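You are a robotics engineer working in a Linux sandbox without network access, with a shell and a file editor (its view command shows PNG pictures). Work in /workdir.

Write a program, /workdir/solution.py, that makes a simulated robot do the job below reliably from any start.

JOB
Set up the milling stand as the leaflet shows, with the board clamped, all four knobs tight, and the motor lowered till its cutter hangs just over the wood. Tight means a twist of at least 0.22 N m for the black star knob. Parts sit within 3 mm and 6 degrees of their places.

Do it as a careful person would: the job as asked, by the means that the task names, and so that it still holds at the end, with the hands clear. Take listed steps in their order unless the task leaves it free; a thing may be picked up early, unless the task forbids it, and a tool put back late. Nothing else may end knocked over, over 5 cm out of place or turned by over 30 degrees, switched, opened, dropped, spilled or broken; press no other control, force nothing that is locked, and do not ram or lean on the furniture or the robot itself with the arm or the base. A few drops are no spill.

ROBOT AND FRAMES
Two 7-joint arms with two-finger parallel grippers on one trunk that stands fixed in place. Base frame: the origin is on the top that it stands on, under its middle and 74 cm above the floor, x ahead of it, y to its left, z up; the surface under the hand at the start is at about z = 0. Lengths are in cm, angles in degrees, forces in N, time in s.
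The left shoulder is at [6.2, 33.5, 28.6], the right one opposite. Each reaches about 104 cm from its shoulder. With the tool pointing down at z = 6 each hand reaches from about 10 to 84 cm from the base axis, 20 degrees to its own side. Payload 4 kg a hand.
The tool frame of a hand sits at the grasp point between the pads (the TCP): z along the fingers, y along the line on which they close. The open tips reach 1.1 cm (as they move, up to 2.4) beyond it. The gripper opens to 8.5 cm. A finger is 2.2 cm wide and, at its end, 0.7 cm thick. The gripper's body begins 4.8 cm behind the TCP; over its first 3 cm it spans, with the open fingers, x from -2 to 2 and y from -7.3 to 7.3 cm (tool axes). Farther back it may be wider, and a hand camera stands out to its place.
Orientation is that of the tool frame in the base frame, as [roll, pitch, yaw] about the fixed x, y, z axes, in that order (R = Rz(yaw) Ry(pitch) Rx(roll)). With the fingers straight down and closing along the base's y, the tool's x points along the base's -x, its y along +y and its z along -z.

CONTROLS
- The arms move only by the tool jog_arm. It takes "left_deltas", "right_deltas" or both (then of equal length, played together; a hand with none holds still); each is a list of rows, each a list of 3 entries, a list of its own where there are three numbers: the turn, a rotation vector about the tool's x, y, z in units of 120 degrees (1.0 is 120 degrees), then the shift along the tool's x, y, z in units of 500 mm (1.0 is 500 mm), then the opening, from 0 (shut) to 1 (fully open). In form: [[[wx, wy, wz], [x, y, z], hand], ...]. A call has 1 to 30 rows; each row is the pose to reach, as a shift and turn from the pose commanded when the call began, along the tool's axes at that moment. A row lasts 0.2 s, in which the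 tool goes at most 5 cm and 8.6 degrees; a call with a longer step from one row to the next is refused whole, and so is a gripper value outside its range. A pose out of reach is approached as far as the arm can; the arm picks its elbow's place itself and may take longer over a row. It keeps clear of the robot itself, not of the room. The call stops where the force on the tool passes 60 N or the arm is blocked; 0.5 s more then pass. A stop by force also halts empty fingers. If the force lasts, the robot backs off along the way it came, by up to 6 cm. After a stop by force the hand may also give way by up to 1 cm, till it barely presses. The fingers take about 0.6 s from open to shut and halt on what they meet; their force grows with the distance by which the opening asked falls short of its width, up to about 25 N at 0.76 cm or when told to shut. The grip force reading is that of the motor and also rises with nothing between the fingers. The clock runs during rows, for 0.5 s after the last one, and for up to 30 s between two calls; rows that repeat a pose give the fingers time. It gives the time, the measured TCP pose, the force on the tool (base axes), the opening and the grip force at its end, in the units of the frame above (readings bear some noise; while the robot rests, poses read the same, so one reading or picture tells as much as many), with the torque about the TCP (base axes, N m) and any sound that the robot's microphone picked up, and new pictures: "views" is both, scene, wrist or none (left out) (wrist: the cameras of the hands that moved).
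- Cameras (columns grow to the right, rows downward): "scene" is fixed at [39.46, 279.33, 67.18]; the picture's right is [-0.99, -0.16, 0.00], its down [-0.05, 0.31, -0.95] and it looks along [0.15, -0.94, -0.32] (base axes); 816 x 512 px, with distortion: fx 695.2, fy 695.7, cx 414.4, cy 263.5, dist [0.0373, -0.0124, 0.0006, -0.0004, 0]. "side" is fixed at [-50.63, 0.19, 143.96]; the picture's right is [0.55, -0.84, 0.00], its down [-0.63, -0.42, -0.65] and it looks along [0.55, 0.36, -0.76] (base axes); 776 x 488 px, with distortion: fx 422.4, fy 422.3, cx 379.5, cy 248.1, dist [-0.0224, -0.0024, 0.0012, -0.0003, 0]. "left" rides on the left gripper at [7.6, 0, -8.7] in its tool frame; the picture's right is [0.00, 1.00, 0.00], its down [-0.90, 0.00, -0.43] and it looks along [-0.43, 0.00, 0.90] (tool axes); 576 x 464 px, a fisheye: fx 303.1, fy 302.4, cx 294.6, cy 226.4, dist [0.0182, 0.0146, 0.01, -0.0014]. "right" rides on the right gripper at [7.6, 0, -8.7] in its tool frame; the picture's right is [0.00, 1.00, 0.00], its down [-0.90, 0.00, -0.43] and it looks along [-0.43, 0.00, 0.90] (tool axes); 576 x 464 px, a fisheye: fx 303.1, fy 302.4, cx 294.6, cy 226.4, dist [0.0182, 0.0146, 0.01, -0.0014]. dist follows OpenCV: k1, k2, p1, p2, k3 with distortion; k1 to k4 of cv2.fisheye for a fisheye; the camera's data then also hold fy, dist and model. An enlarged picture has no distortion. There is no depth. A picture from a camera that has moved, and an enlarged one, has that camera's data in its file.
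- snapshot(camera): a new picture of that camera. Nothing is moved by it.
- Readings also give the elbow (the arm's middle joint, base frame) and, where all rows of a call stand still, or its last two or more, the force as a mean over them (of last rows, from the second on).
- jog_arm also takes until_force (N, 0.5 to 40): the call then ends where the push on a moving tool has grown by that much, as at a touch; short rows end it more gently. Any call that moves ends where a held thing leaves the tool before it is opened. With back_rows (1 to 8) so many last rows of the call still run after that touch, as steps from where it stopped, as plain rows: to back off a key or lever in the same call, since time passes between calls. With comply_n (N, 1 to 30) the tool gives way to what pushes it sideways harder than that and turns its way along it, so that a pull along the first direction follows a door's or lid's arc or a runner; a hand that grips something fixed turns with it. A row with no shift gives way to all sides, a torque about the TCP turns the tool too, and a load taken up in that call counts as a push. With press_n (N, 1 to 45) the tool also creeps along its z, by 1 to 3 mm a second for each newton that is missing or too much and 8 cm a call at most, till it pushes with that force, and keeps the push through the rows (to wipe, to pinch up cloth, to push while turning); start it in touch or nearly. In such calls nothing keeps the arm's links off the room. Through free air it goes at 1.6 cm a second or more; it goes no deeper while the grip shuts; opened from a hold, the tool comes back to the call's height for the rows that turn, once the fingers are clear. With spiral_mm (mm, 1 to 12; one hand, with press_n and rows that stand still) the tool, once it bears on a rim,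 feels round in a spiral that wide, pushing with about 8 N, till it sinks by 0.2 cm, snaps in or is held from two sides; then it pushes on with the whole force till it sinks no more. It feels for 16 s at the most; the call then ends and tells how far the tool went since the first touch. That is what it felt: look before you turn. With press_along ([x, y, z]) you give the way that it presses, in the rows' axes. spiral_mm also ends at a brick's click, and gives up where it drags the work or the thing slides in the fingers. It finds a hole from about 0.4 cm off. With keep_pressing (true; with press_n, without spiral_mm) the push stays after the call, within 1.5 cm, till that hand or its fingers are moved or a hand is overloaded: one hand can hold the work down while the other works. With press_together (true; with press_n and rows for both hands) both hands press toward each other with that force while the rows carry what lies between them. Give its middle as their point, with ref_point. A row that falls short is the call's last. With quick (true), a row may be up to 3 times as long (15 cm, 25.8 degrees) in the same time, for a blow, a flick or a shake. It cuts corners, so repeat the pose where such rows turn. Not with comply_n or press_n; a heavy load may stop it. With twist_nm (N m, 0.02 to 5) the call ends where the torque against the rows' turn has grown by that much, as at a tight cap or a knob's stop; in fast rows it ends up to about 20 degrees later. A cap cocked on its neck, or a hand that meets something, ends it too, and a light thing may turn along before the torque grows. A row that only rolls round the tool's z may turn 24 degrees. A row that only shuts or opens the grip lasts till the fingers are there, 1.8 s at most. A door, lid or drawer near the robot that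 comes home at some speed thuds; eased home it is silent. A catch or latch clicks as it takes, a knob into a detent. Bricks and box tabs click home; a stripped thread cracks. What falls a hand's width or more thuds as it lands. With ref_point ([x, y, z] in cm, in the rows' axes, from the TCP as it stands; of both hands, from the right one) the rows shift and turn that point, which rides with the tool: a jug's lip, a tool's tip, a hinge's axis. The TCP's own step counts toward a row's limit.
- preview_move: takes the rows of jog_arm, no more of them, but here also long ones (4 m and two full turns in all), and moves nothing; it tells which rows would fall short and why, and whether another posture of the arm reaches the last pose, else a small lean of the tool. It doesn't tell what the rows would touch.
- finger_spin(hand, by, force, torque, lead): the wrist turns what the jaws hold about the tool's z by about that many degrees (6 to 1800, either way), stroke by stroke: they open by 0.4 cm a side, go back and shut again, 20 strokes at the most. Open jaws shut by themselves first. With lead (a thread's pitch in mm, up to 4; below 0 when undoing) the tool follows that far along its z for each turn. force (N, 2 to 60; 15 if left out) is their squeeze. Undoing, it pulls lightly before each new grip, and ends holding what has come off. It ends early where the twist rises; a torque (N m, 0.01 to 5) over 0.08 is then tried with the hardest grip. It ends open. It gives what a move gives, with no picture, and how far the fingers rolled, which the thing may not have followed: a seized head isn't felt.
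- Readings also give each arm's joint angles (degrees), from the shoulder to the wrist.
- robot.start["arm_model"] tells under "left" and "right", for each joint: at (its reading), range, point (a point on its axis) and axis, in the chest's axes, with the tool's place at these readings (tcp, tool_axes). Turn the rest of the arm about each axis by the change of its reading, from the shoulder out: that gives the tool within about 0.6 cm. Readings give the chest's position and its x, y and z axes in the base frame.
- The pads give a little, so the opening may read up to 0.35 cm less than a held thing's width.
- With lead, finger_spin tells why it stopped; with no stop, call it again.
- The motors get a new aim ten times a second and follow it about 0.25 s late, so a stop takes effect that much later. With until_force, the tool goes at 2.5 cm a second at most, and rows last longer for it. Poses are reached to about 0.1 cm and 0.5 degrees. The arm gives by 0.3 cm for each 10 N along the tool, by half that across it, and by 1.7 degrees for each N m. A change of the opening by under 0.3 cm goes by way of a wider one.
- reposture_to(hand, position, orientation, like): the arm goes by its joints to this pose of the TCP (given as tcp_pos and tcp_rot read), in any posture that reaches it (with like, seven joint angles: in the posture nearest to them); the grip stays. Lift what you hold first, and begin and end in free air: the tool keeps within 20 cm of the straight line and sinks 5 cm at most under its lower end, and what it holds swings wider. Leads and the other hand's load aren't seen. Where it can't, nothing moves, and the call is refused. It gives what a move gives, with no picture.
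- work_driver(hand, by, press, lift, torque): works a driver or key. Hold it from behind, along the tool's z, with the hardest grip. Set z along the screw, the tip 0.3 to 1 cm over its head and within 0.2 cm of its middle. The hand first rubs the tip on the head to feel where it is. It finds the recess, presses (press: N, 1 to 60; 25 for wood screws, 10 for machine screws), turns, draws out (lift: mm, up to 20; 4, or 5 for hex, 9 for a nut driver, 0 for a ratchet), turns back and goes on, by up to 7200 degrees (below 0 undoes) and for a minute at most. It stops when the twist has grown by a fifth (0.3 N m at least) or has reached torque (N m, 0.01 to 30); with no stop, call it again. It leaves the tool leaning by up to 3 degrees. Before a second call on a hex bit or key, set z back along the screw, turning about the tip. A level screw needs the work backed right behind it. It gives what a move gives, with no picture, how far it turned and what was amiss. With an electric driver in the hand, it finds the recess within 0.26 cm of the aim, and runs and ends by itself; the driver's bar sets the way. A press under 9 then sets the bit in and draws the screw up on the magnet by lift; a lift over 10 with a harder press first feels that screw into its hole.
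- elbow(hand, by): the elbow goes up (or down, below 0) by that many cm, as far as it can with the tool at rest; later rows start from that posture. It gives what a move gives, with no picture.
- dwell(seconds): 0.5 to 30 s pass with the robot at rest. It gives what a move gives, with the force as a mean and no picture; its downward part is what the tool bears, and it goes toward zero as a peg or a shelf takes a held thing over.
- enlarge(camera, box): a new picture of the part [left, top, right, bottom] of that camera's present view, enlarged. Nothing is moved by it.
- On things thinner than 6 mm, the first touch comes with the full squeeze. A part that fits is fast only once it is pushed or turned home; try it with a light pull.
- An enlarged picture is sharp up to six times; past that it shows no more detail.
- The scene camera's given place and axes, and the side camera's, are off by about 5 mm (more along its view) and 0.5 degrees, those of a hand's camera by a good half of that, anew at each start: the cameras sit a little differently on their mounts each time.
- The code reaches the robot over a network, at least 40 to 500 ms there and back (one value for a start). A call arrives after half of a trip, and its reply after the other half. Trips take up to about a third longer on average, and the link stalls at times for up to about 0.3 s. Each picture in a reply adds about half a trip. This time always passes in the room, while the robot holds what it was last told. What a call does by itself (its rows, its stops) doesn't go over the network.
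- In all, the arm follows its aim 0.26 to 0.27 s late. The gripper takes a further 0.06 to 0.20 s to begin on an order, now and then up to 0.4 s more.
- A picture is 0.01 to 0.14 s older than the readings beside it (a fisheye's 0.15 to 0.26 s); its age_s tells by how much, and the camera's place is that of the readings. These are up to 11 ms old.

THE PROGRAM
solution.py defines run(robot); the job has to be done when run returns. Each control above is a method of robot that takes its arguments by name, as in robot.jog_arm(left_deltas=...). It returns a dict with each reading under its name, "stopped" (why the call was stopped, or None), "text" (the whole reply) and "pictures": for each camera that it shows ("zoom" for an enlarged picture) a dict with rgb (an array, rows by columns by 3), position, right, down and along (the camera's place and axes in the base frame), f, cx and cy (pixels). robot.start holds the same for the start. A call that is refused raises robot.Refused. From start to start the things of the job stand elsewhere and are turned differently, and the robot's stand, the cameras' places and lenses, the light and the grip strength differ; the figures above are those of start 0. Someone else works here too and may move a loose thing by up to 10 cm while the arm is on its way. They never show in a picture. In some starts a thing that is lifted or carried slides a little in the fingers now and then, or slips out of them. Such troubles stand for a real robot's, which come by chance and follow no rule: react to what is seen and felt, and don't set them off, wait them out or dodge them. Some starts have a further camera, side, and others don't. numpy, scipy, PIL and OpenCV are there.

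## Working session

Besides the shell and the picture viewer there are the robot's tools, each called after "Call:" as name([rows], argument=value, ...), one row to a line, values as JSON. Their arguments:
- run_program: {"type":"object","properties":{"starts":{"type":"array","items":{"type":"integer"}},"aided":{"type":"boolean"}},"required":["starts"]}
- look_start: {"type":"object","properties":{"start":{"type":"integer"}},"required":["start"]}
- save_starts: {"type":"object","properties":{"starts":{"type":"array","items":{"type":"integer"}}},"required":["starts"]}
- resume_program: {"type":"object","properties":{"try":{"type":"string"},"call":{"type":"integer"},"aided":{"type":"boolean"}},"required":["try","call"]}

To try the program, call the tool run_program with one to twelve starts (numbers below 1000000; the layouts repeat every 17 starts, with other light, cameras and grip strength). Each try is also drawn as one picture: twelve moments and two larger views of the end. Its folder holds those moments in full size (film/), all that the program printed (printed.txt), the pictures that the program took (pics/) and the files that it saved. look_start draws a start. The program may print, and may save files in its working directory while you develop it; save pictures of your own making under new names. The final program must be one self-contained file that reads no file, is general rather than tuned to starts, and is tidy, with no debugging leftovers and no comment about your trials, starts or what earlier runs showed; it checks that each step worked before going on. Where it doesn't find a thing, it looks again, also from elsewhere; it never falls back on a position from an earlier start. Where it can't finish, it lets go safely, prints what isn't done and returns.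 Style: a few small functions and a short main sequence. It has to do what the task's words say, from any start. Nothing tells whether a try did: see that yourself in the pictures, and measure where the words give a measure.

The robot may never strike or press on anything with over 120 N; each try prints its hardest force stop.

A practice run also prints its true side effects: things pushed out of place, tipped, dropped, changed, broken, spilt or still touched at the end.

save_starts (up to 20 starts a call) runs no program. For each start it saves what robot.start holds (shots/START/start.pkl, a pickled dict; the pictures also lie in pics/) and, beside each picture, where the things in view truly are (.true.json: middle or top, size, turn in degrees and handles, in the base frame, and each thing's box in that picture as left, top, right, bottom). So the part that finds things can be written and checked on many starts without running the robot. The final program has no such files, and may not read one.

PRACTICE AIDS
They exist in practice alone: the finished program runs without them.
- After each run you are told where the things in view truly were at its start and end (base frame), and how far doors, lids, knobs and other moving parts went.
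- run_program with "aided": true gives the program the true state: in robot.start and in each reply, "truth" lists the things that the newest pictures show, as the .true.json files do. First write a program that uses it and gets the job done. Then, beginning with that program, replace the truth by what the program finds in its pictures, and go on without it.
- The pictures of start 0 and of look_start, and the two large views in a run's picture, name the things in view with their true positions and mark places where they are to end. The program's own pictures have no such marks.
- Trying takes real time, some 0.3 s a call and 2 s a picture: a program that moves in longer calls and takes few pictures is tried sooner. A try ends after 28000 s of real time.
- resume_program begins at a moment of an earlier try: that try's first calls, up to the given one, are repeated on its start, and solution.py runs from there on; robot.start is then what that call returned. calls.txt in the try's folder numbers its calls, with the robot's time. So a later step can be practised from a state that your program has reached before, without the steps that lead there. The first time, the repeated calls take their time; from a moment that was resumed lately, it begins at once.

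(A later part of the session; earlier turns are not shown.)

Call:
run_program(starts=[4012,4013,4014,4015,4016,4017,4018,4019,4020,4021,4022,4023], aided=false)

```text
start 4012: the program ran to its end; ended at 2404 s after 669 calls; force stops 0; side effects: none; picture: runs/027_start4012/film.png
truly, at the start (base frame, cm): orange stop peg middle [45.2, 46.3, 3.1], turned -95.0 degrees; orange stop peg middle [49.8, 45.9, 3.1], turned -95.0 degrees; orange stop peg middle [45.6, 50.9, 3.1], turned -95.0 degrees; orange stop peg middle [50.2, 50.4, 3.1], turned -95.0 degrees; pale packing board middle [35.8, 54.4, 0.9], turned -96.0 degrees; dark hardwood board middle [18.7, 47.8, 1.0], turned -129.0 degrees; black heel post middle [46.0, 55.4, 4.1], turned -95.0 degrees; blue strap clamp middle [48.2, 62.0, 0.6], turned -8.0 degrees; red depth sleeve middle [33.8, -21.8, 3.9], turned -107.0 degrees; black heel post middle [50.6, 55.0, 4.1], turned -95.0 degrees; blue strap clamp middle [50.6, 68.0, 0.6], turned -20.0 degrees; red depth sleeve middle [28.9, -30.8, 3.9], turned -95.0 degrees; motor bridge middle [40.6, -20.5, 0.8], turned -89.0 degrees; milling motor middle [49.9, -6.5, 9.4], turned -90.0 degrees; black star knob middle [9.9, 3.1, 1.2], turned 90.0 degrees; black star knob middle [18.7, -4.5, 1.2], turned 121.0 degrees
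truly, at the end (base frame, cm): orange stop peg middle [26.8, 15.0, 2.7], turned -158.0 degrees; orange stop peg middle [26.8, 25.0, 2.7], turned 165.0 degrees; orange stop peg middle [34.2, 15.0, 2.7], turned -167.0 degrees; orange stop peg middle [34.2, 25.0, 2.7], turned -146.0 degrees; pale packing board middle [30.6, 19.9, 2.9], turned 90.0 degrees; dark hardwood board middle [30.5, 20.0, 4.8], turned -90.0 degrees; black heel post middle [30.5, 4.2, 3.7], turned 176.0 degrees; blue strap clamp middle [30.6, 6.8, 6.4], turned -90.0 degrees; red depth sleeve middle [21.3, 27.8, 5.9], turned -156.0 degrees; black heel post middle [30.5, 35.8, 3.7], turned -167.0 degrees; blue strap clamp middle [30.5, 33.3, 6.4], turned 89.0 degrees; red depth sleeve middle [39.7, 12.3, 5.9], turned -59.0 degrees; motor bridge middle [30.5, 20.0, 10.6], turned -40.0 degrees; milling motor middle [30.5, 20.1, 14.0], turned -64.0 degrees; black star knob middle [39.7, 12.3, 12.7], turned 120.0 degrees; black star knob middle [30.5, 32.2, 8.2], turned 114.0 degrees
star knob: the star knob slipped out of the fingers
star knob: the star knob slipped out of the fingers
star knob: something is not where it was
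star knob: the star knob slipped out of the fingers

start 4013: the program ran to its end; ended at 1808 s after 501 calls; force stops 0; side effects: none; picture: runs/027_start4013/film.png
truly, at the start (base frame, cm): orange stop peg middle [49.2, 45.4, 3.1], turned -92.0 degrees; orange stop peg middle [53.8, 45.2, 3.1], turned -92.0 degrees; orange stop peg middle [49.3, 50.0, 3.1], turned -92.0 degrees; orange stop peg middle [53.9, 49.8, 3.1], turned -92.0 degrees; pale packing board middle [32.8, 53.2, 0.9], turned -93.0 degrees; dark hardwood board middle [15.4, 55.0, 1.0], turned -108.0 degrees; black heel post middle [49.5, 54.6, 4.1], turned -92.0 degrees; blue strap clamp middle [52.2, 61.8, 0.6], turned -12.0 degrees; red depth sleeve middle [24.1, -21.3, 3.9], turned -119.0 degrees; black heel post middle [54.1, 54.4, 4.1], turned -92.0 degrees; blue strap clamp middle [38.8, 72.3, 0.6], turned 6.0 degrees; red depth sleeve middle [32.5, -21.7, 3.9], turned -75.0 degrees; motor bridge middle [41.9, -19.5, 0.8], turned -90.0 degrees; milling motor middle [54.5, -8.5, 9.4], turned -119.0 degrees; black star knob middle [17.0, -5.6, 1.2], turned 97.0 degrees; black star knob middle [23.9, -8.2, 1.2], turned 90.0 degrees
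truly, at the end (base frame, cm): orange stop peg middle [34.2, 25.0, 2.7], turned 130.0 degrees; orange stop peg middle [26.8, 25.0, 2.7], turned 176.0 degrees; orange stop peg middle [34.3, 15.0, 2.7], turned -169.0 degrees; orange stop peg middle [26.8, 15.0, 2.7], turned -173.0 degrees; pale packing board middle [30.6, 20.0, 2.9], turned 90.0 degrees; dark hardwood board middle [30.5, 20.1, 4.8], turned -90.0 degrees; black heel post middle [30.5, 4.2, 3.7], turned 177.0 degrees; blue strap clamp middle [30.6, 33.2, 6.4], turned 90.0 degrees; red depth sleeve middle [39.7, 12.3, 5.9], turned -75.0 degrees; black heel post middle [30.5, 35.8, 3.7], turned -57.0 degrees; blue strap clamp middle [30.4, 6.9, 6.4], turned -90.0 degrees; red depth sleeve middle [21.3, 27.7, 5.9], turned -132.0 degrees; motor bridge middle [30.5, 20.0, 10.6], turned -40.0 degrees; milling motor middle [30.5, 20.1, 14.0], turned -92.0 degrees; black star knob middle [30.5, 32.2, 8.2], turned -171.0 degrees; black star knob middle [39.7, 12.3, 12.7], turned 119.0 degrees
strap clamp: the strap clamp slipped out of the fingers
star knob: the star knob slipped out of the fingers

start 4014: the program ran to its end; ended at 1510 s after 395 calls; force stops 0; side effects: none; picture: runs/027_start4014/film.png
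truly, at the start (base frame, cm): orange stop peg middle [46.1, 36.6, 3.1], turned -90.0 degrees; orange stop peg middle [50.7, 36.6, 3.1], turned -90.0 degrees; orange stop peg middle [46.1, 41.2, 3.1], turned -90.0 degrees; orange stop peg middle [50.7, 41.2, 3.1], turned -90.0 degrees; pale packing board middle [35.2, 45.8, 0.9], turned -97.0 degrees; dark hardwood board middle [18.6, 45.6, 1.0], turned -81.0 degrees; black heel post middle [46.1, 45.8, 4.1], turned -90.0 degrees; blue strap clamp middle [51.0, 51.8, 0.6], turned -10.0 degrees; red depth sleeve middle [13.0, -25.8, 3.9], turned -111.0 degrees; black heel post middle [50.7, 45.8, 4.1], turned -90.0 degrees; blue strap clamp middle [50.3, 59.3, 0.6], turned -4.0 degrees; red depth sleeve middle [26.0, -31.1, 3.9], turned -52.0 degrees; motor bridge middle [37.8, -28.7, 0.8], turned -91.0 degrees; milling motor middle [47.8, -19.8, 9.4], turned -100.0 degrees; black star knob middle [21.9, -16.7, 1.2], turned 104.0 degrees; black star knob middle [25.7, -23.8, 1.2], turned 86.0 degrees
truly, at the end (base frame, cm): orange stop peg middle [26.8, 5.0, 2.7], turned 176.0 degrees; orange stop peg middle [26.7, 15.0, 2.7], turned 166.0 degrees; orange stop peg middle [34.2, 15.0, 2.7], turned -166.0 degrees; orange stop peg middle [34.2, 5.0, 2.7], turned -170.0 degrees; pale packing board middle [30.5, 10.1, 2.9], turned 90.0 degrees; dark hardwood board middle [30.5, 10.0, 4.8], turned -90.0 degrees; black heel post middle [30.5, -5.8, 3.7], turned -171.0 degrees; blue strap clamp middle [30.5, 23.3, 6.4], turned 90.0 degrees; red depth sleeve middle [39.7, 2.3, 5.9], turned -42.0 degrees; black heel post middle [30.5, 25.8, 3.7], turned -160.0 degrees; blue strap clamp middle [30.4, -3.2, 6.4], turned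 -90.0 degrees; red depth sleeve middle [21.3, 17.7, 5.9], turned -44.0 degrees; motor bridge middle [30.5, 10.1, 10.6], turned -40.0 degrees; milling motor middle [30.5, 10.1, 14.0], turned -60.0 degrees; black star knob middle [30.5, -2.2, 8.2], turned 73.0 degrees; black star knob middle [21.3, 17.7, 12.7], turned 60.0 degrees

start 4015: the program ran to its end; ended at 1640 s after 449 calls; force stops 0; side effects: none; picture: runs/027_start4015/film.png
truly, at the start (base frame, cm): orange stop peg middle [43.0, 5.2, 3.1], turned -88.0 degrees; orange stop peg middle [47.6, 5.3, 3.1], turned -88.0 degrees; orange stop peg middle [42.9, 9.8, 3.1], turned -88.0 degrees; orange stop peg middle [47.5, 9.9, 3.1], turned -88.0 degrees; pale packing board middle [32.3, 13.7, 0.9], turned -91.0 degrees; dark hardwood board middle [18.2, 4.2, 1.0], turned -118.0 degrees; black heel post middle [42.8, 14.4, 4.1], turned -88.0 degrees; blue strap clamp middle [56.6, 15.3, 0.6], turned -8.0 degrees; red depth sleeve middle [14.6, -54.6, 3.9], turned -84.0 degrees; black heel post middle [47.4, 14.5, 4.1], turned -88.0 degrees; blue strap clamp middle [52.9, 23.6, 0.6], turned 20.0 degrees; red depth sleeve middle [14.9, -60.9, 3.9], turned -61.0 degrees; motor bridge middle [39.0, -57.0, 0.8], turned -92.0 degrees; milling motor middle [48.9, -51.7, 9.4], turned -106.0 degrees; black star knob middle [16.6, -45.7, 1.2], turned 120.0 degrees; black star knob middle [23.3, -55.5, 1.2], turned 118.0 degrees
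truly, at the end (base frame, cm): orange stop peg middle [34.2, -25.0, 2.7], turned -120.0 degrees; orange stop peg middle [26.8, -15.0, 2.7], turned -119.0 degrees; orange stop peg middle [26.8, -25.0, 2.7], turned -128.0 degrees; orange stop peg middle [34.2, -15.0, 2.7], turned -112.0 degrees; pale packing board middle [30.5, -20.0, 2.9], turned 90.0 degrees; dark hardwood board middle [30.5, -19.9, 4.8], turned -90.0 degrees; black heel post middle [30.5, -35.8, 3.7], turned -170.0 degrees; blue strap clamp middle [30.5, -33.3, 6.4], turned -90.0 degrees; red depth sleeve middle [39.7, -27.7, 5.9], turned -8.0 degrees; black heel post middle [30.5, -4.2, 3.7], turned -128.0 degrees; blue strap clamp middle [30.5, -6.8, 6.4], turned 90.0 degrees; red depth sleeve middle [21.3, -12.3, 5.9], turned 70.0 degrees; motor bridge middle [30.5, -20.0, 10.6], turned -40.0 degrees; milling motor middle [30.6, -20.0, 14.0], turned -57.0 degrees; black star knob middle [39.7, -27.7, 12.7], turned 101.0 degrees; black star knob middle [30.5, -7.8, 8.2], turned -171.0 degrees
packing board: the packing board slipped out of the fingers
packing board: the packing board does not go in

start 4016: the program ran to its end; ended at 1824 s after 547 calls; force stops 0; side effects: none; picture: runs/027_start4016/film.png
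truly, at the start (base frame, cm): orange stop peg middle [45.7, 15.5, 3.1], turned -95.0 degrees; orange stop peg middle [50.3, 15.1, 3.1], turned -95.0 degrees; orange stop peg middle [46.0, 20.1, 3.1], turned -95.0 degrees; orange stop peg middle [50.6, 19.7, 3.1], turned -95.0 degrees; pale packing board middle [32.3, 24.7, 0.9], turned -88.0 degrees; dark hardwood board middle [15.1, 16.0, 1.0], turned -95.0 degrees; black heel post middle [46.4, 24.7, 4.1], turned -95.0 degrees; blue strap clamp middle [45.1, 30.6, 0.6], turned 4.0 degrees; red depth sleeve middle [33.0, -49.2, 3.9], turned -86.0 degrees; black heel post middle [51.0, 24.3, 4.1], turned -95.0 degrees; blue strap clamp middle [52.2, 38.0, 0.6], turned 31.0 degrees; red depth sleeve middle [22.7, -58.2, 3.9], turned -83.0 degrees; motor bridge middle [41.4, -48.1, 0.8], turned -89.0 degrees; milling motor middle [52.4, -39.9, 9.4], turned -96.0 degrees; black star knob middle [13.4, -24.2, 1.2], turned 58.0 degrees; black star knob middle [15.9, -40.7, 1.2], turned 114.0 degrees
truly, at the end (base frame, cm): orange stop peg middle [34.2, -15.0, 2.7], turned -118.0 degrees; orange stop peg middle [26.8, -5.0, 2.7], turned -148.0 degrees; orange stop peg middle [26.8, -15.0, 2.7], turned -110.0 degrees; orange stop peg middle [34.2, -5.0, 2.7], turned -108.0 degrees; pale packing board middle [30.5, -10.0, 2.9], turned 90.0 degrees; dark hardwood board middle [30.5, -10.0, 4.8], turned -90.0 degrees; black heel post middle [30.5, 5.8, 3.7], turned -144.0 degrees; blue strap clamp middle [30.6, 3.2, 6.4], turned 90.0 degrees; red depth sleeve middle [21.3, -2.3, 5.9], turned 9.0 degrees; black heel post middle [30.5, -25.8, 3.7], turned -137.0 degrees; blue strap clamp middle [30.5, -23.2, 6.4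], turned -90.0 degrees; red depth sleeve middle [39.7, -17.7, 5.9], turned 12.0 degrees; motor bridge middle [30.5, -10.0, 10.6], turned -40.0 degrees; milling motor middle [30.5, -9.9, 14.0], turned -38.0 degrees; black star knob middle [39.7, -17.7, 12.7], turned -59.0 degrees; black star knob middle [21.3, -2.3, 12.7], turned -180.0 degrees
stop peg: the stop peg does not sit right
stop peg: the stop peg does not sit right
packing board: the packing board is not held as planned
packing board: something is not where it was

start 4017: the program ran to its end; ended at 1524 s after 403 calls; force stops 0; side effects: none; picture: runs/027_start4017/film.png
truly, at the start (base frame, cm): orange stop peg middle [43.5, 45.9, 3.1], turned -92.0 degrees; orange stop peg middle [48.1, 45.8, 3.1], turned -92.0 degrees; orange stop peg middle [43.6, 50.5, 3.1], turned -92.0 degrees; orange stop peg middle [48.2, 50.4, 3.1], turned -92.0 degrees; pale packing board middle [34.3, 56.5, 0.9], turned -95.0 degrees; dark hardwood board middle [18.2, 53.9, 1.0], turned -114.0 degrees; black heel post middle [43.8, 55.1, 4.1], turned -92.0 degrees; blue strap clamp middle [46.0, 61.5, 0.6], turned -3.0 degrees; red depth sleeve middle [17.7, -10.5, 3.9], turned -126.0 degrees; black heel post middle [48.4, 55.0, 4.1], turned -92.0 degrees; blue strap clamp middle [56.2, 64.8, 0.6], turned 13.0 degrees; red depth sleeve middle [25.0, -20.6, 3.9], turned -76.0 degrees; motor bridge middle [38.2, -17.0, 0.8], turned -90.0 degrees; milling motor middle [47.9, -10.0, 9.4], turned -85.0 degrees; black star knob middle [16.0, 1.4, 1.2], turned 86.0 degrees; black star knob middle [25.1, -11.6, 1.2], turned 74.0 degrees
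truly, at the end (base frame, cm): orange stop peg middle [26.8, 25.0, 2.7], turned -121.0 degrees; orange stop peg middle [26.8, 15.0, 2.7], turned -167.0 degrees; orange stop peg middle [34.2, 15.0, 2.7], turned -157.0 degrees; orange stop peg middle [34.2, 25.0, 2.7], turned -146.0 degrees; pale packing board middle [30.6, 20.0, 2.9], turned 90.0 degrees; dark hardwood board middle [30.6, 19.9, 4.8], turned -90.0 degrees; black heel post middle [30.5, 4.2, 3.7], turned -169.0 degrees; blue strap clamp middle [30.6, 6.8, 6.4], turned -90.0 degrees; red depth sleeve middle [21.3, 27.7, 5.9], turned -75.0 degrees; black heel post middle [30.5, 35.8, 3.7], turned -53.0 degrees; blue strap clamp middle [30.5, 33.3, 6.4], turned 89.0 degrees; red depth sleeve middle [39.6, 12.3, 5.9], turned -35.0 degrees; motor bridge middle [30.5, 20.0, 10.6], turned -40.0 degrees; milling motor middle [30.5, 20.1, 14.0], turned -53.0 degrees; black star knob middle [21.3, 27.7, 12.7], turned 120.0 degrees; black star knob middle [39.7, 12.3, 12.7], turned 60.0 degrees
star knob: the fingers missed the star knob
star knob: something is not where it was

start 4018: the program ran to its end; ended at 1790 s after 531 calls; force stops 0; side effects: none; picture: runs/027_start4018/film.png
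truly, at the start (base frame, cm): orange stop peg middle [43.5, 6.7, 3.1], turned -96.0 degrees; orange stop peg middle [48.1, 6.2, 3.1], turned -96.0 degrees; orange stop peg middle [44.0, 11.2, 3.1], turned -96.0 degrees; orange stop peg middle [48.5, 10.8, 3.1], turned -96.0 degrees; pale packing board middle [33.5, 12.9, 0.9], turned -93.0 degrees; dark hardwood board middle [13.4, 8.5, 1.0], turned -115.0 degrees; black heel post middle [44.4, 15.8, 4.1], turned -96.0 degrees; blue strap clamp middle [57.1, 11.6, 0.6], turned -22.0 degrees; red depth sleeve middle [27.1, -60.9, 3.9], turned -125.0 degrees; black heel post middle [49.0, 15.3, 4.1], turned -96.0 degrees; blue strap clamp middle [47.8, 31.2, 0.6], turned -28.0 degrees; red depth sleeve middle [31.8, -70.4, 3.9], turned -76.0 degrees; motor bridge middle [39.0, -57.7, 0.8], turned -90.0 degrees; milling motor middle [49.0, -50.7, 9.4], turned -81.0 degrees; black star knob middle [19.5, -43.0, 1.2], turned 93.0 degrees; black star knob middle [16.4, -52.3, 1.2], turned 105.0 degrees
truly, at the end (base frame, cm): orange stop peg middle [34.3, -25.0, 2.7], turned -120.0 degrees; orange stop peg middle [26.8, -15.0, 2.7], turned -138.0 degrees; orange stop peg middle [26.8, -25.0, 2.7], turned -120.0 degrees; orange stop peg middle [34.3, -15.0, 2.7], turned -101.0 degrees; pale packing board middle [30.4, -20.1, 2.9], turned 90.0 degrees; dark hardwood board middle [30.6, -20.1, 4.8], turned -90.0 degrees; black heel post middle [30.5, -35.8, 3.7], turned 163.0 degrees; blue strap clamp middle [30.4, -33.2, 6.4], turned -90.0 degrees; red depth sleeve middle [39.7, -27.7, 5.9], turned -59.0 degrees; black heel post middle [30.5, -4.2, 3.7], turned -139.0 degrees; blue strap clamp middle [30.5, -6.8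, 6.4], turned 90.0 degrees; red depth sleeve middle [21.3, -12.3, 5.9], turned 43.0 degrees; motor bridge middle [30.5, -20.0, 10.6], turned -40.0 degrees; milling motor middle [30.5, -19.9, 14.0], turned -33.0 degrees; black star knob middle [39.7, -27.7, 12.7], turned 61.0 degrees; black star knob middle [21.3, -12.3, 12.7], turned -120.0 degrees
packing board: the fingers met something
packing board: something is not where it was
packing board: the packing board slipped out of the fingers
packing board: the packing board does not go in
star knob: the star knob slipped out of the fingers

start 4019: the program ran to its end; ended at 1679 s after 490 calls; force stops 0; side effects: none; picture: runs/027_start4019/film.png
truly, at the start (base frame, cm): orange stop peg middle [49.8, 5.4, 3.1], turned -72.0 degrees; orange stop peg middle [54.2, 6.9, 3.1], turned -72.0 degrees; orange stop peg middle [48.4, 9.8, 3.1], turned -72.0 degrees; orange stop peg middle [52.7, 11.3, 3.1], turned -72.0 degrees; pale packing board middle [34.4, 15.1, 0.9], turned -88.0 degrees; dark hardwood board middle [17.9, 5.9, 1.0], turned -114.0 degrees; black heel post middle [46.9, 14.2, 4.1], turned -72.0 degrees; blue strap clamp middle [43.4, 22.1, 0.6], turned -4.0 degrees; red depth sleeve middle [13.2, -55.1, 3.9], turned -79.0 degrees; black heel post middle [51.3, 15.6, 4.1], turned -72.0 degrees; blue strap clamp middle [48.0, 30.1, 0.6], turned -10.0 degrees; red depth sleeve middle [15.7, -68.3, 3.9], turned -89.0 degrees; motor bridge middle [40.3, -58.5, 0.8], turned -87.0 degrees; milling motor middle [50.5, -47.8, 9.4], turned -97.0 degrees; black star knob middle [13.1, -38.7, 1.2], turned 71.0 degrees; black star knob middle [22.8, -55.2, 1.2], turned 125.0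 degrees
truly, at the end (base frame, cm): orange stop peg middle [34.2, -25.0, 2.7], turned -109.0 degrees; orange stop peg middle [26.8, -15.0, 2.7], turned -46.0 degrees; orange stop peg middle [26.8, -25.0, 2.7], turned -117.0 degrees; orange stop peg middle [34.2, -15.0, 2.7], turned -104.0 degrees; pale packing board middle [30.6, -20.0, 2.9], turned -90.0 degrees; dark hardwood board middle [30.5, -19.9, 4.8], turned -90.0 degrees; black heel post middle [30.5, -35.8, 3.7], turned -165.0 degrees; blue strap clamp middle [30.6, -33.1, 6.4], turned -90.0 degrees; red depth sleeve middle [39.7, -27.7, 5.9], turned 4.0 degrees; black heel post middle [30.5, -4.2, 3.7], turned -110.0 degrees; blue strap clamp middle [30.6, -6.8, 6.4], turned 90.0 degrees; red depth sleeve middle [21.3, -12.3, 5.9], turned 47.0 degrees; motor bridge middle [30.5, -20.0, 10.6], turned -40.0 degrees; milling motor middle [30.6, -20.0, 14.0], turned -56.0 degrees; black star knob middle [39.7, -27.7, 12.7], turned 120.0 degrees; black star knob middle [30.5, -32.2, 8.2], turned 139.0 degrees
star knob: the star knob slipped out of the fingers
star knob: the star knob slipped out of the fingers

start 4020: the program ran to its end; ended at 1482 s after 393 calls; force stops 0; side effects: none; picture: runs/027_start4020/film.png
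truly, at the start (base frame, cm): orange stop peg middle [44.3, 46.0, 3.1], turned -88.0 degrees; orange stop peg middle [48.9, 46.2, 3.1], turned -88.0 degrees; orange stop peg middle [44.2, 50.6, 3.1], turned -88.0 degrees; orange stop peg middle [48.8, 50.8, 3.1], turned -88.0 degrees; pale packing board middle [32.5, 53.0, 0.9], turned -92.0 degrees; dark hardwood board middle [12.0, 51.2, 1.0], turned -80.0 degrees; black heel post middle [44.0, 55.2, 4.1], turned -88.0 degrees; blue strap clamp middle [58.0, 56.7, 0.6], turned -7.0 degrees; red depth sleeve middle [11.1, -9.9, 3.9], turned -86.0 degrees; black heel post middle [48.6, 55.4, 4.1], turned -88.0 degrees; blue strap clamp middle [58.9, 62.2, 0.6], turned 9.0 degrees; red depth sleeve middle [15.2, -29.8, 3.9], turned -83.0 degrees; motor bridge middle [40.3, -17.0, 0.8], turned -91.0 degrees; milling motor middle [50.9, -11.5, 9.4], turned -73.0 degrees; black star knob middle [12.8, -3.8, 1.2], turned 54.0 degrees; black star knob middle [18.5, -15.6, 1.2], turned 59.0 degrees
truly, at the end (base frame, cm): orange stop peg middle [26.8, 15.0, 2.7], turned -168.0 degrees; orange stop peg middle [34.2, 15.0, 2.7], turned -155.0 degrees; orange stop peg middle [26.8, 25.0, 2.7], turned -168.0 degrees; orange stop peg middle [34.3, 25.0, 2.7], turned -146.0 degrees; pale packing board middle [30.4, 20.0, 2.9], turned 90.0 degrees; dark hardwood board middle [30.6, 20.0, 4.8], turned -90.0 degrees; black heel post middle [30.5, 4.2, 3.7], turned -177.0 degrees; blue strap clamp middle [30.6, 33.2, 6.4], turned 90.0 degrees; red depth sleeve middle [21.3, 27.8, 5.9], turned -37.0 degrees; black heel post middle [30.5, 35.8, 3.7], turned -55.0 degrees; blue strap clamp middle [30.5, 6.9, 6.4], turned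 -90.0 degrees; red depth sleeve middle [39.7, 12.3, 5.9], turned -150.0 degrees; motor bridge middle [30.5, 20.0, 10.6], turned -40.0 degrees; milling motor middle [30.6, 20.0, 14.0], turned -32.0 degrees; black star knob middle [21.3, 27.7, 12.7], turned 1.0 degrees; black star knob middle [39.7, 12.3, 12.7], turned 46.0 degrees

start 4021: the program ran to its end; ended at 1574 s after 400 calls; force stops 0; side effects: none; picture: runs/027_start4021/film.png
truly, at the start (base frame, cm): orange stop peg middle [41.6, 43.8, 3.1], turned -89.0 degrees; orange stop peg middle [46.2, 43.8, 3.1], turned -89.0 degrees; orange stop peg middle [41.6, 48.4, 3.1], turned -89.0 degrees; orange stop peg middle [46.2, 48.4, 3.1], turned -89.0 degrees; pale packing board middle [33.0, 55.3, 0.9], turned -93.0 degrees; dark hardwood board middle [15.5, 49.5, 1.0], turned -109.0 degrees; black heel post middle [41.5, 53.0, 4.1], turned -89.0 degrees; blue strap clamp middle [46.6, 61.3, 0.6], turned 28.0 degrees; red depth sleeve middle [10.3, -8.0, 3.9], turned -82.0 degrees; black heel post middle [46.1, 53.0, 4.1], turned -89.0 degrees; blue strap clamp middle [39.8, 72.5, 0.6], turned -1.0 degrees; red depth sleeve middle [15.6, -25.6, 3.9], turned -120.0 degrees; motor bridge middle [40.8, -19.9, 0.8], turned -94.0 degrees; milling motor middle [50.6, -11.1, 9.4], turned -93.0 degrees; black star knob middle [16.0, -0.6, 1.2], turned 101.0 degrees; black star knob middle [18.1, -11.4, 1.2], turned 123.0 degrees
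truly, at the end (base frame, cm): orange stop peg middle [26.7, 25.0, 2.7], turned -121.0 degrees; orange stop peg middle [26.7, 15.0, 2.7], turned -84.0 degrees; orange stop peg middle [34.2, 25.0, 2.7], turned 177.0 degrees; orange stop peg middle [34.2, 15.0, 2.7], turned -160.0 degrees; pale packing board middle [30.5, 20.1, 2.9], turned 90.0 degrees; dark hardwood board middle [30.4, 20.1, 4.8], turned -90.0 degrees; black heel post middle [30.5, 35.8, 3.7], turned -68.0 degrees; blue strap clamp middle [30.5, 6.7, 6.4], turned -90.0 degrees; red depth sleeve middle [21.3, 27.7, 5.9], turned -7.0 degrees; black heel post middle [30.5, 4.2, 3.7], turned -169.0 degrees; blue strap clamp middle [30.5, 33.2, 6.4], turned 90.0 degrees; red depth sleeve middle [39.7, 12.3, 5.9], turned 176.0 degrees; motor bridge middle [30.5, 20.1, 10.6], turned -40.0 degrees; milling motor middle [30.5, 20.1, 14.0], turned -65.0 degrees; black star knob middle [21.3, 27.7, 12.7], turned 120.0 degrees; black star knob middle [30.5, 7.8, 8.2], turned 72.0 degrees
stop peg: something is not where it was
stop peg: something is not where it was
hardwood board: the fingers met something
hardwood board: something is not where it was

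start 4022: the program ran to its end; ended at 1924 s after 519 calls; force stops 0; side effects: none; picture: runs/027_start4022/film.png
truly, at the start (base frame, cm): orange stop peg middle [40.9, 13.2, 3.1], turned -96.0 degrees; orange stop peg middle [45.5, 12.7, 3.1], turned -96.0 degrees; orange stop peg middle [41.4, 17.7, 3.1], turned -96.0 degrees; orange stop peg middle [46.0, 17.3, 3.1], turned -96.0 degrees; pale packing board middle [33.4, 25.6, 0.9], turned -87.0 degrees; dark hardwood board middle [15.8, 13.5, 1.0], turned -114.0 degrees; black heel post middle [41.9, 22.3, 4.1], turned -96.0 degrees; blue strap clamp middle [44.3, 30.1, 0.6], turned 3.0 degrees; red depth sleeve middle [16.4, -42.3, 3.9], turned -84.0 degrees; black heel post middle [46.4, 21.8, 4.1], turned -96.0 degrees; blue strap clamp middle [39.3, 42.5, 0.6], turned 7.0 degrees; red depth sleeve middle [14.3, -52.3, 3.9], turned -103.0 degrees; motor bridge middle [38.2, -47.0, 0.8], turned -90.0 degrees; milling motor middle [48.4, -41.5, 9.4], turned -56.0 degrees; black star knob middle [20.1, -33.8, 1.2], turned 92.0 degrees; black star knob middle [24.5, -43.0, 1.2], turned 119.0 degrees
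truly, at the end (base frame, cm): orange stop peg middle [26.7, -15.0, 2.7], turned -113.0 degrees; orange stop peg middle [34.2, -15.0, 2.7], turned -114.0 degrees; orange stop peg middle [26.7, -5.0, 2.7], turned -115.0 degrees; orange stop peg middle [34.2, -5.0, 2.7], turned -110.0 degrees; pale packing board middle [30.5, -10.0, 2.9], turned -90.0 degrees; dark hardwood board middle [30.4, -9.9, 4.8], turned -90.0 degrees; black heel post middle [30.5, 5.8, 3.7], turned -123.0 degrees; blue strap clamp middle [30.6, -23.2, 6.4], turned -90.0 degrees; red depth sleeve middle [39.7, -17.7, 5.9], turned -15.0 degrees; black heel post middle [30.5, -25.8, 3.7], turned -155.0 degrees; blue strap clamp middle [30.5, 3.2, 6.4], turned 90.0 degrees; red depth sleeve middle [21.3, -2.3, 5.9], turned 22.0 degrees; motor bridge middle [30.5, -10.0, 10.6], turned -40.0 degrees; milling motor middle [30.5, -9.9, 14.0], turned 4.0 degrees; black star knob middle [39.7, -17.7, 12.7], turned -119.0 degrees; black star knob middle [21.3, -2.3, 12.7], turned 99.0 degrees
strap clamp: the strap clamp slipped out of the fingers
strap clamp: the fingers met something

start 4023: the program ran to its end; ended at 1572 s after 438 calls; force stops 0; side effects: none; picture: runs/027_start4023/film.png
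truly, at the start (base frame, cm): orange stop peg middle [43.6, 26.3, 3.1], turned -96.0 degrees; orange stop peg middle [48.1, 25.9, 3.1], turned -96.0 degrees; orange stop peg middle [44.0, 30.9, 3.1], turned -96.0 degrees; orange stop peg middle [48.6, 30.5, 3.1], turned -96.0 degrees; pale packing board middle [34.0, 34.7, 0.9], turned -98.0 degrees; dark hardwood board middle [21.1, 34.9, 1.0], turned -71.0 degrees; black heel post middle [44.5, 35.5, 4.1], turned -96.0 degrees; blue strap clamp middle [46.3, 41.8, 0.6], turned -15.0 degrees; red depth sleeve middle [18.4, -38.2, 3.9], turned -113.0 degrees; black heel post middle [49.1, 35.0, 4.1], turned -96.0 degrees; blue strap clamp middle [33.7, 51.4, 0.6], turned 32.0 degrees; red depth sleeve middle [19.7, -44.6, 3.9], turned -56.0 degrees; motor bridge middle [38.2, -37.0, 0.8], turned -90.0 degrees; milling motor middle [47.7, -28.0, 9.4], turned -106.0 degrees; black star knob middle [17.4, -24.6, 1.2], turned 114.0 degrees; black star knob middle [25.6, -30.2, 1.2], turned 82.0 degrees
truly, at the end (base frame, cm): orange stop peg middle [26.7, 5.0, 2.7], turned -152.0 degrees; orange stop peg middle [26.8, -5.0, 2.7], turned -139.0 degrees; orange stop peg middle [34.2, 5.0, 2.7], turned -173.0 degrees; orange stop peg middle [34.2, -5.0, 2.7], turned 175.0 degrees; pale packing board middle [30.4, -0.1, 2.9], turned 90.0 degrees; dark hardwood board middle [30.6, 0.0, 4.8], turned -90.0 degrees; black heel post middle [30.5, 15.8, 3.7], turned -162.0 degrees; blue strap clamp middle [30.4, 13.3, 6.4], turned 90.0 degrees; red depth sleeve middle [39.7, -7.7, 5.9], turned -25.0 degrees; black heel post middle [30.5, -15.8, 3.7], turned -158.0 degrees; blue strap clamp middle [30.5, -13.2, 6.4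], turned -90.0 degrees; red depth sleeve middle [21.3, 7.7, 5.9], turned 59.0 degrees; motor bridge middle [30.5, 0.0, 10.6], turned -40.0 degrees; milling motor middle [30.6, 0.0, 14.0], turned -42.0 degrees; black star knob middle [39.7, -7.7, 12.7], turned 179.0 degrees; black star knob middle [21.3, 7.7, 12.7], turned 120.0 degrees
motor bridge: the motor bridge slipped out of the fingers
```

```bash
cd /workdir/runs; python3 - <<'E'
import glob, cv2, numpy as np
ims=[]
for d in sorted(glob.glob('027_start40*')):
    f=sorted(glob.glob(d+'/pics/*_zoom.png'), key=lambda s:int(s.split('/')[-1].split('_')[0]))[-1]
    im=cv2.resize(cv2.imread(f)[:330, 60:420],(480,440)); cv2.putText(im,d[-4:],(5,22),0,.8,(0,255,255),2); ims.append(im)
cv2.imwrite('/workdir/dev/m_end2.png', np.vstack([np.hstack(ims[i:i+4]) for i in (0,4,8)]))
E
for s in 027_start40*; do echo $s $(grep -c finger_spin $s/calls.txt) spins; done
echo slips: $(cat 024_start40*/printed.txt 027_start40*/printed.txt | grep -c slipped) in $(grep -l slipped 024_start40*/printed.txt 027_start40*/printed.txt | wc -l) tries
cat 024_start40*/printed.txt 027_start40*/printed.txt | cut -d: -f2 | sort | uniq -c | sort -rn
echo met: $(grep -l "met something" 024_start40*/printed.txt 027_start40*/printed.txt | wc -l)
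cd /workdir; cmp solution.py runs/027_start4023/solution.py && echo same; grep -n "open(\|truth\|pickle" solution.py
```

```text
027_start4012 12 spins
027_start4013 12 spins
027_start4014 13 spins
027_start4015 12 spins
027_start4016 12 spins
027_start4017 12 spins
027_start4018 12 spins
027_start4019 12 spins
027_start4020 12 spins
027_start4021 12 spins
027_start4022 12 spins
027_start4023 12 spins
slips: 13 in 8 tries
     13  something is not where it was
      7  the star knob slipped out of the fingers
      5  the fingers met something
      2  the strap clamp slipped out of the fingers
      2  the stop peg does not sit right
      2  the packing board slipped out of the fingers
      2  the packing board does not go in
      2  the fingers missed the star knob
      1  the stop peg slipped out of the fingers
      1  the star knob does not sit right
      1  the packing board is not held as planned
      1  the motor bridge slipped out of the fingers
      1  the hand fell short
      1  the fingers missed the strap clamp
met: 5
same
```

View /workdir/dev/m_end2.png

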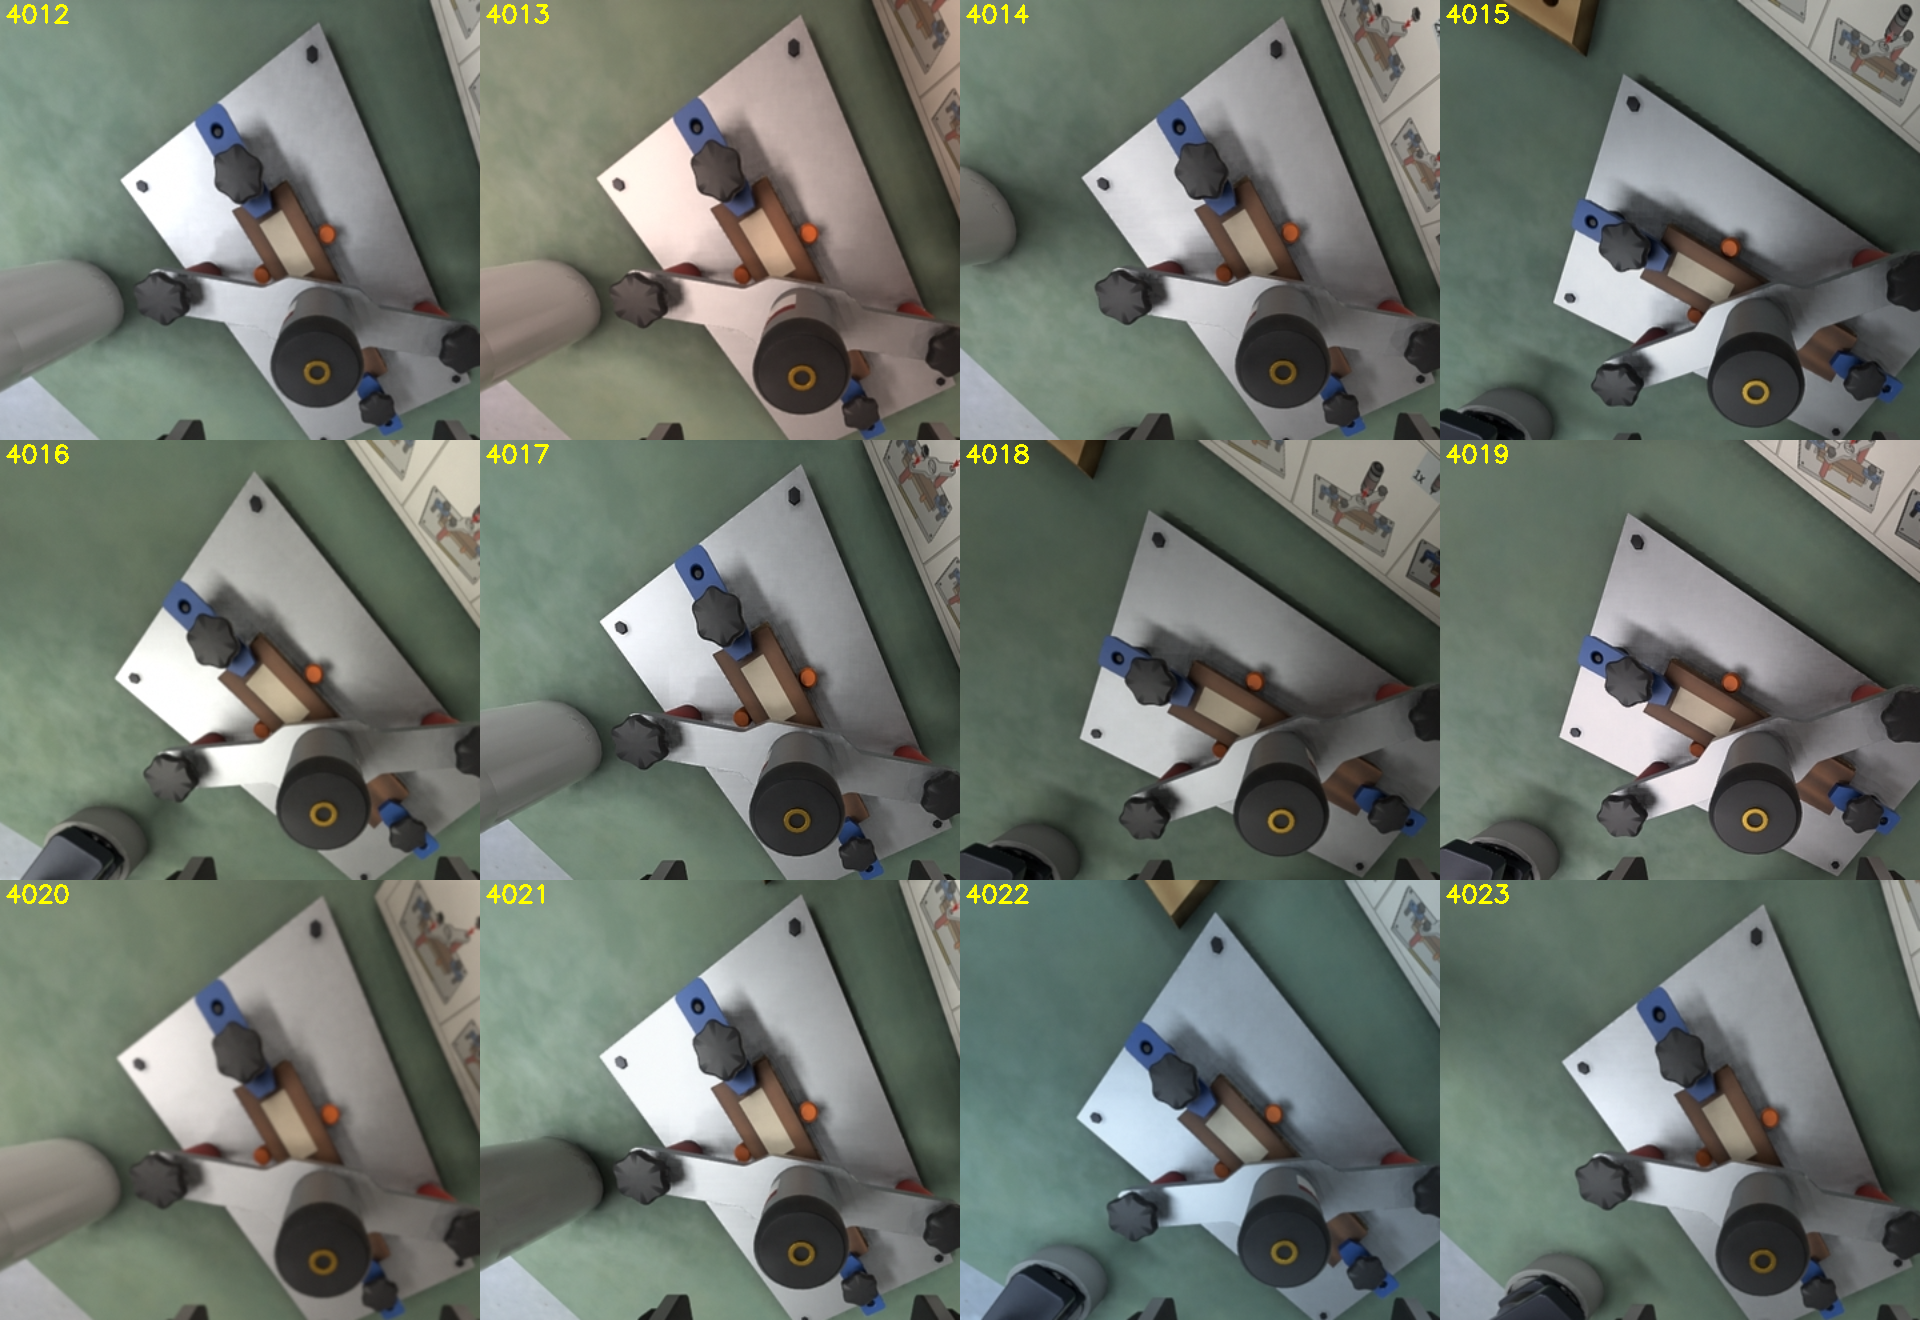

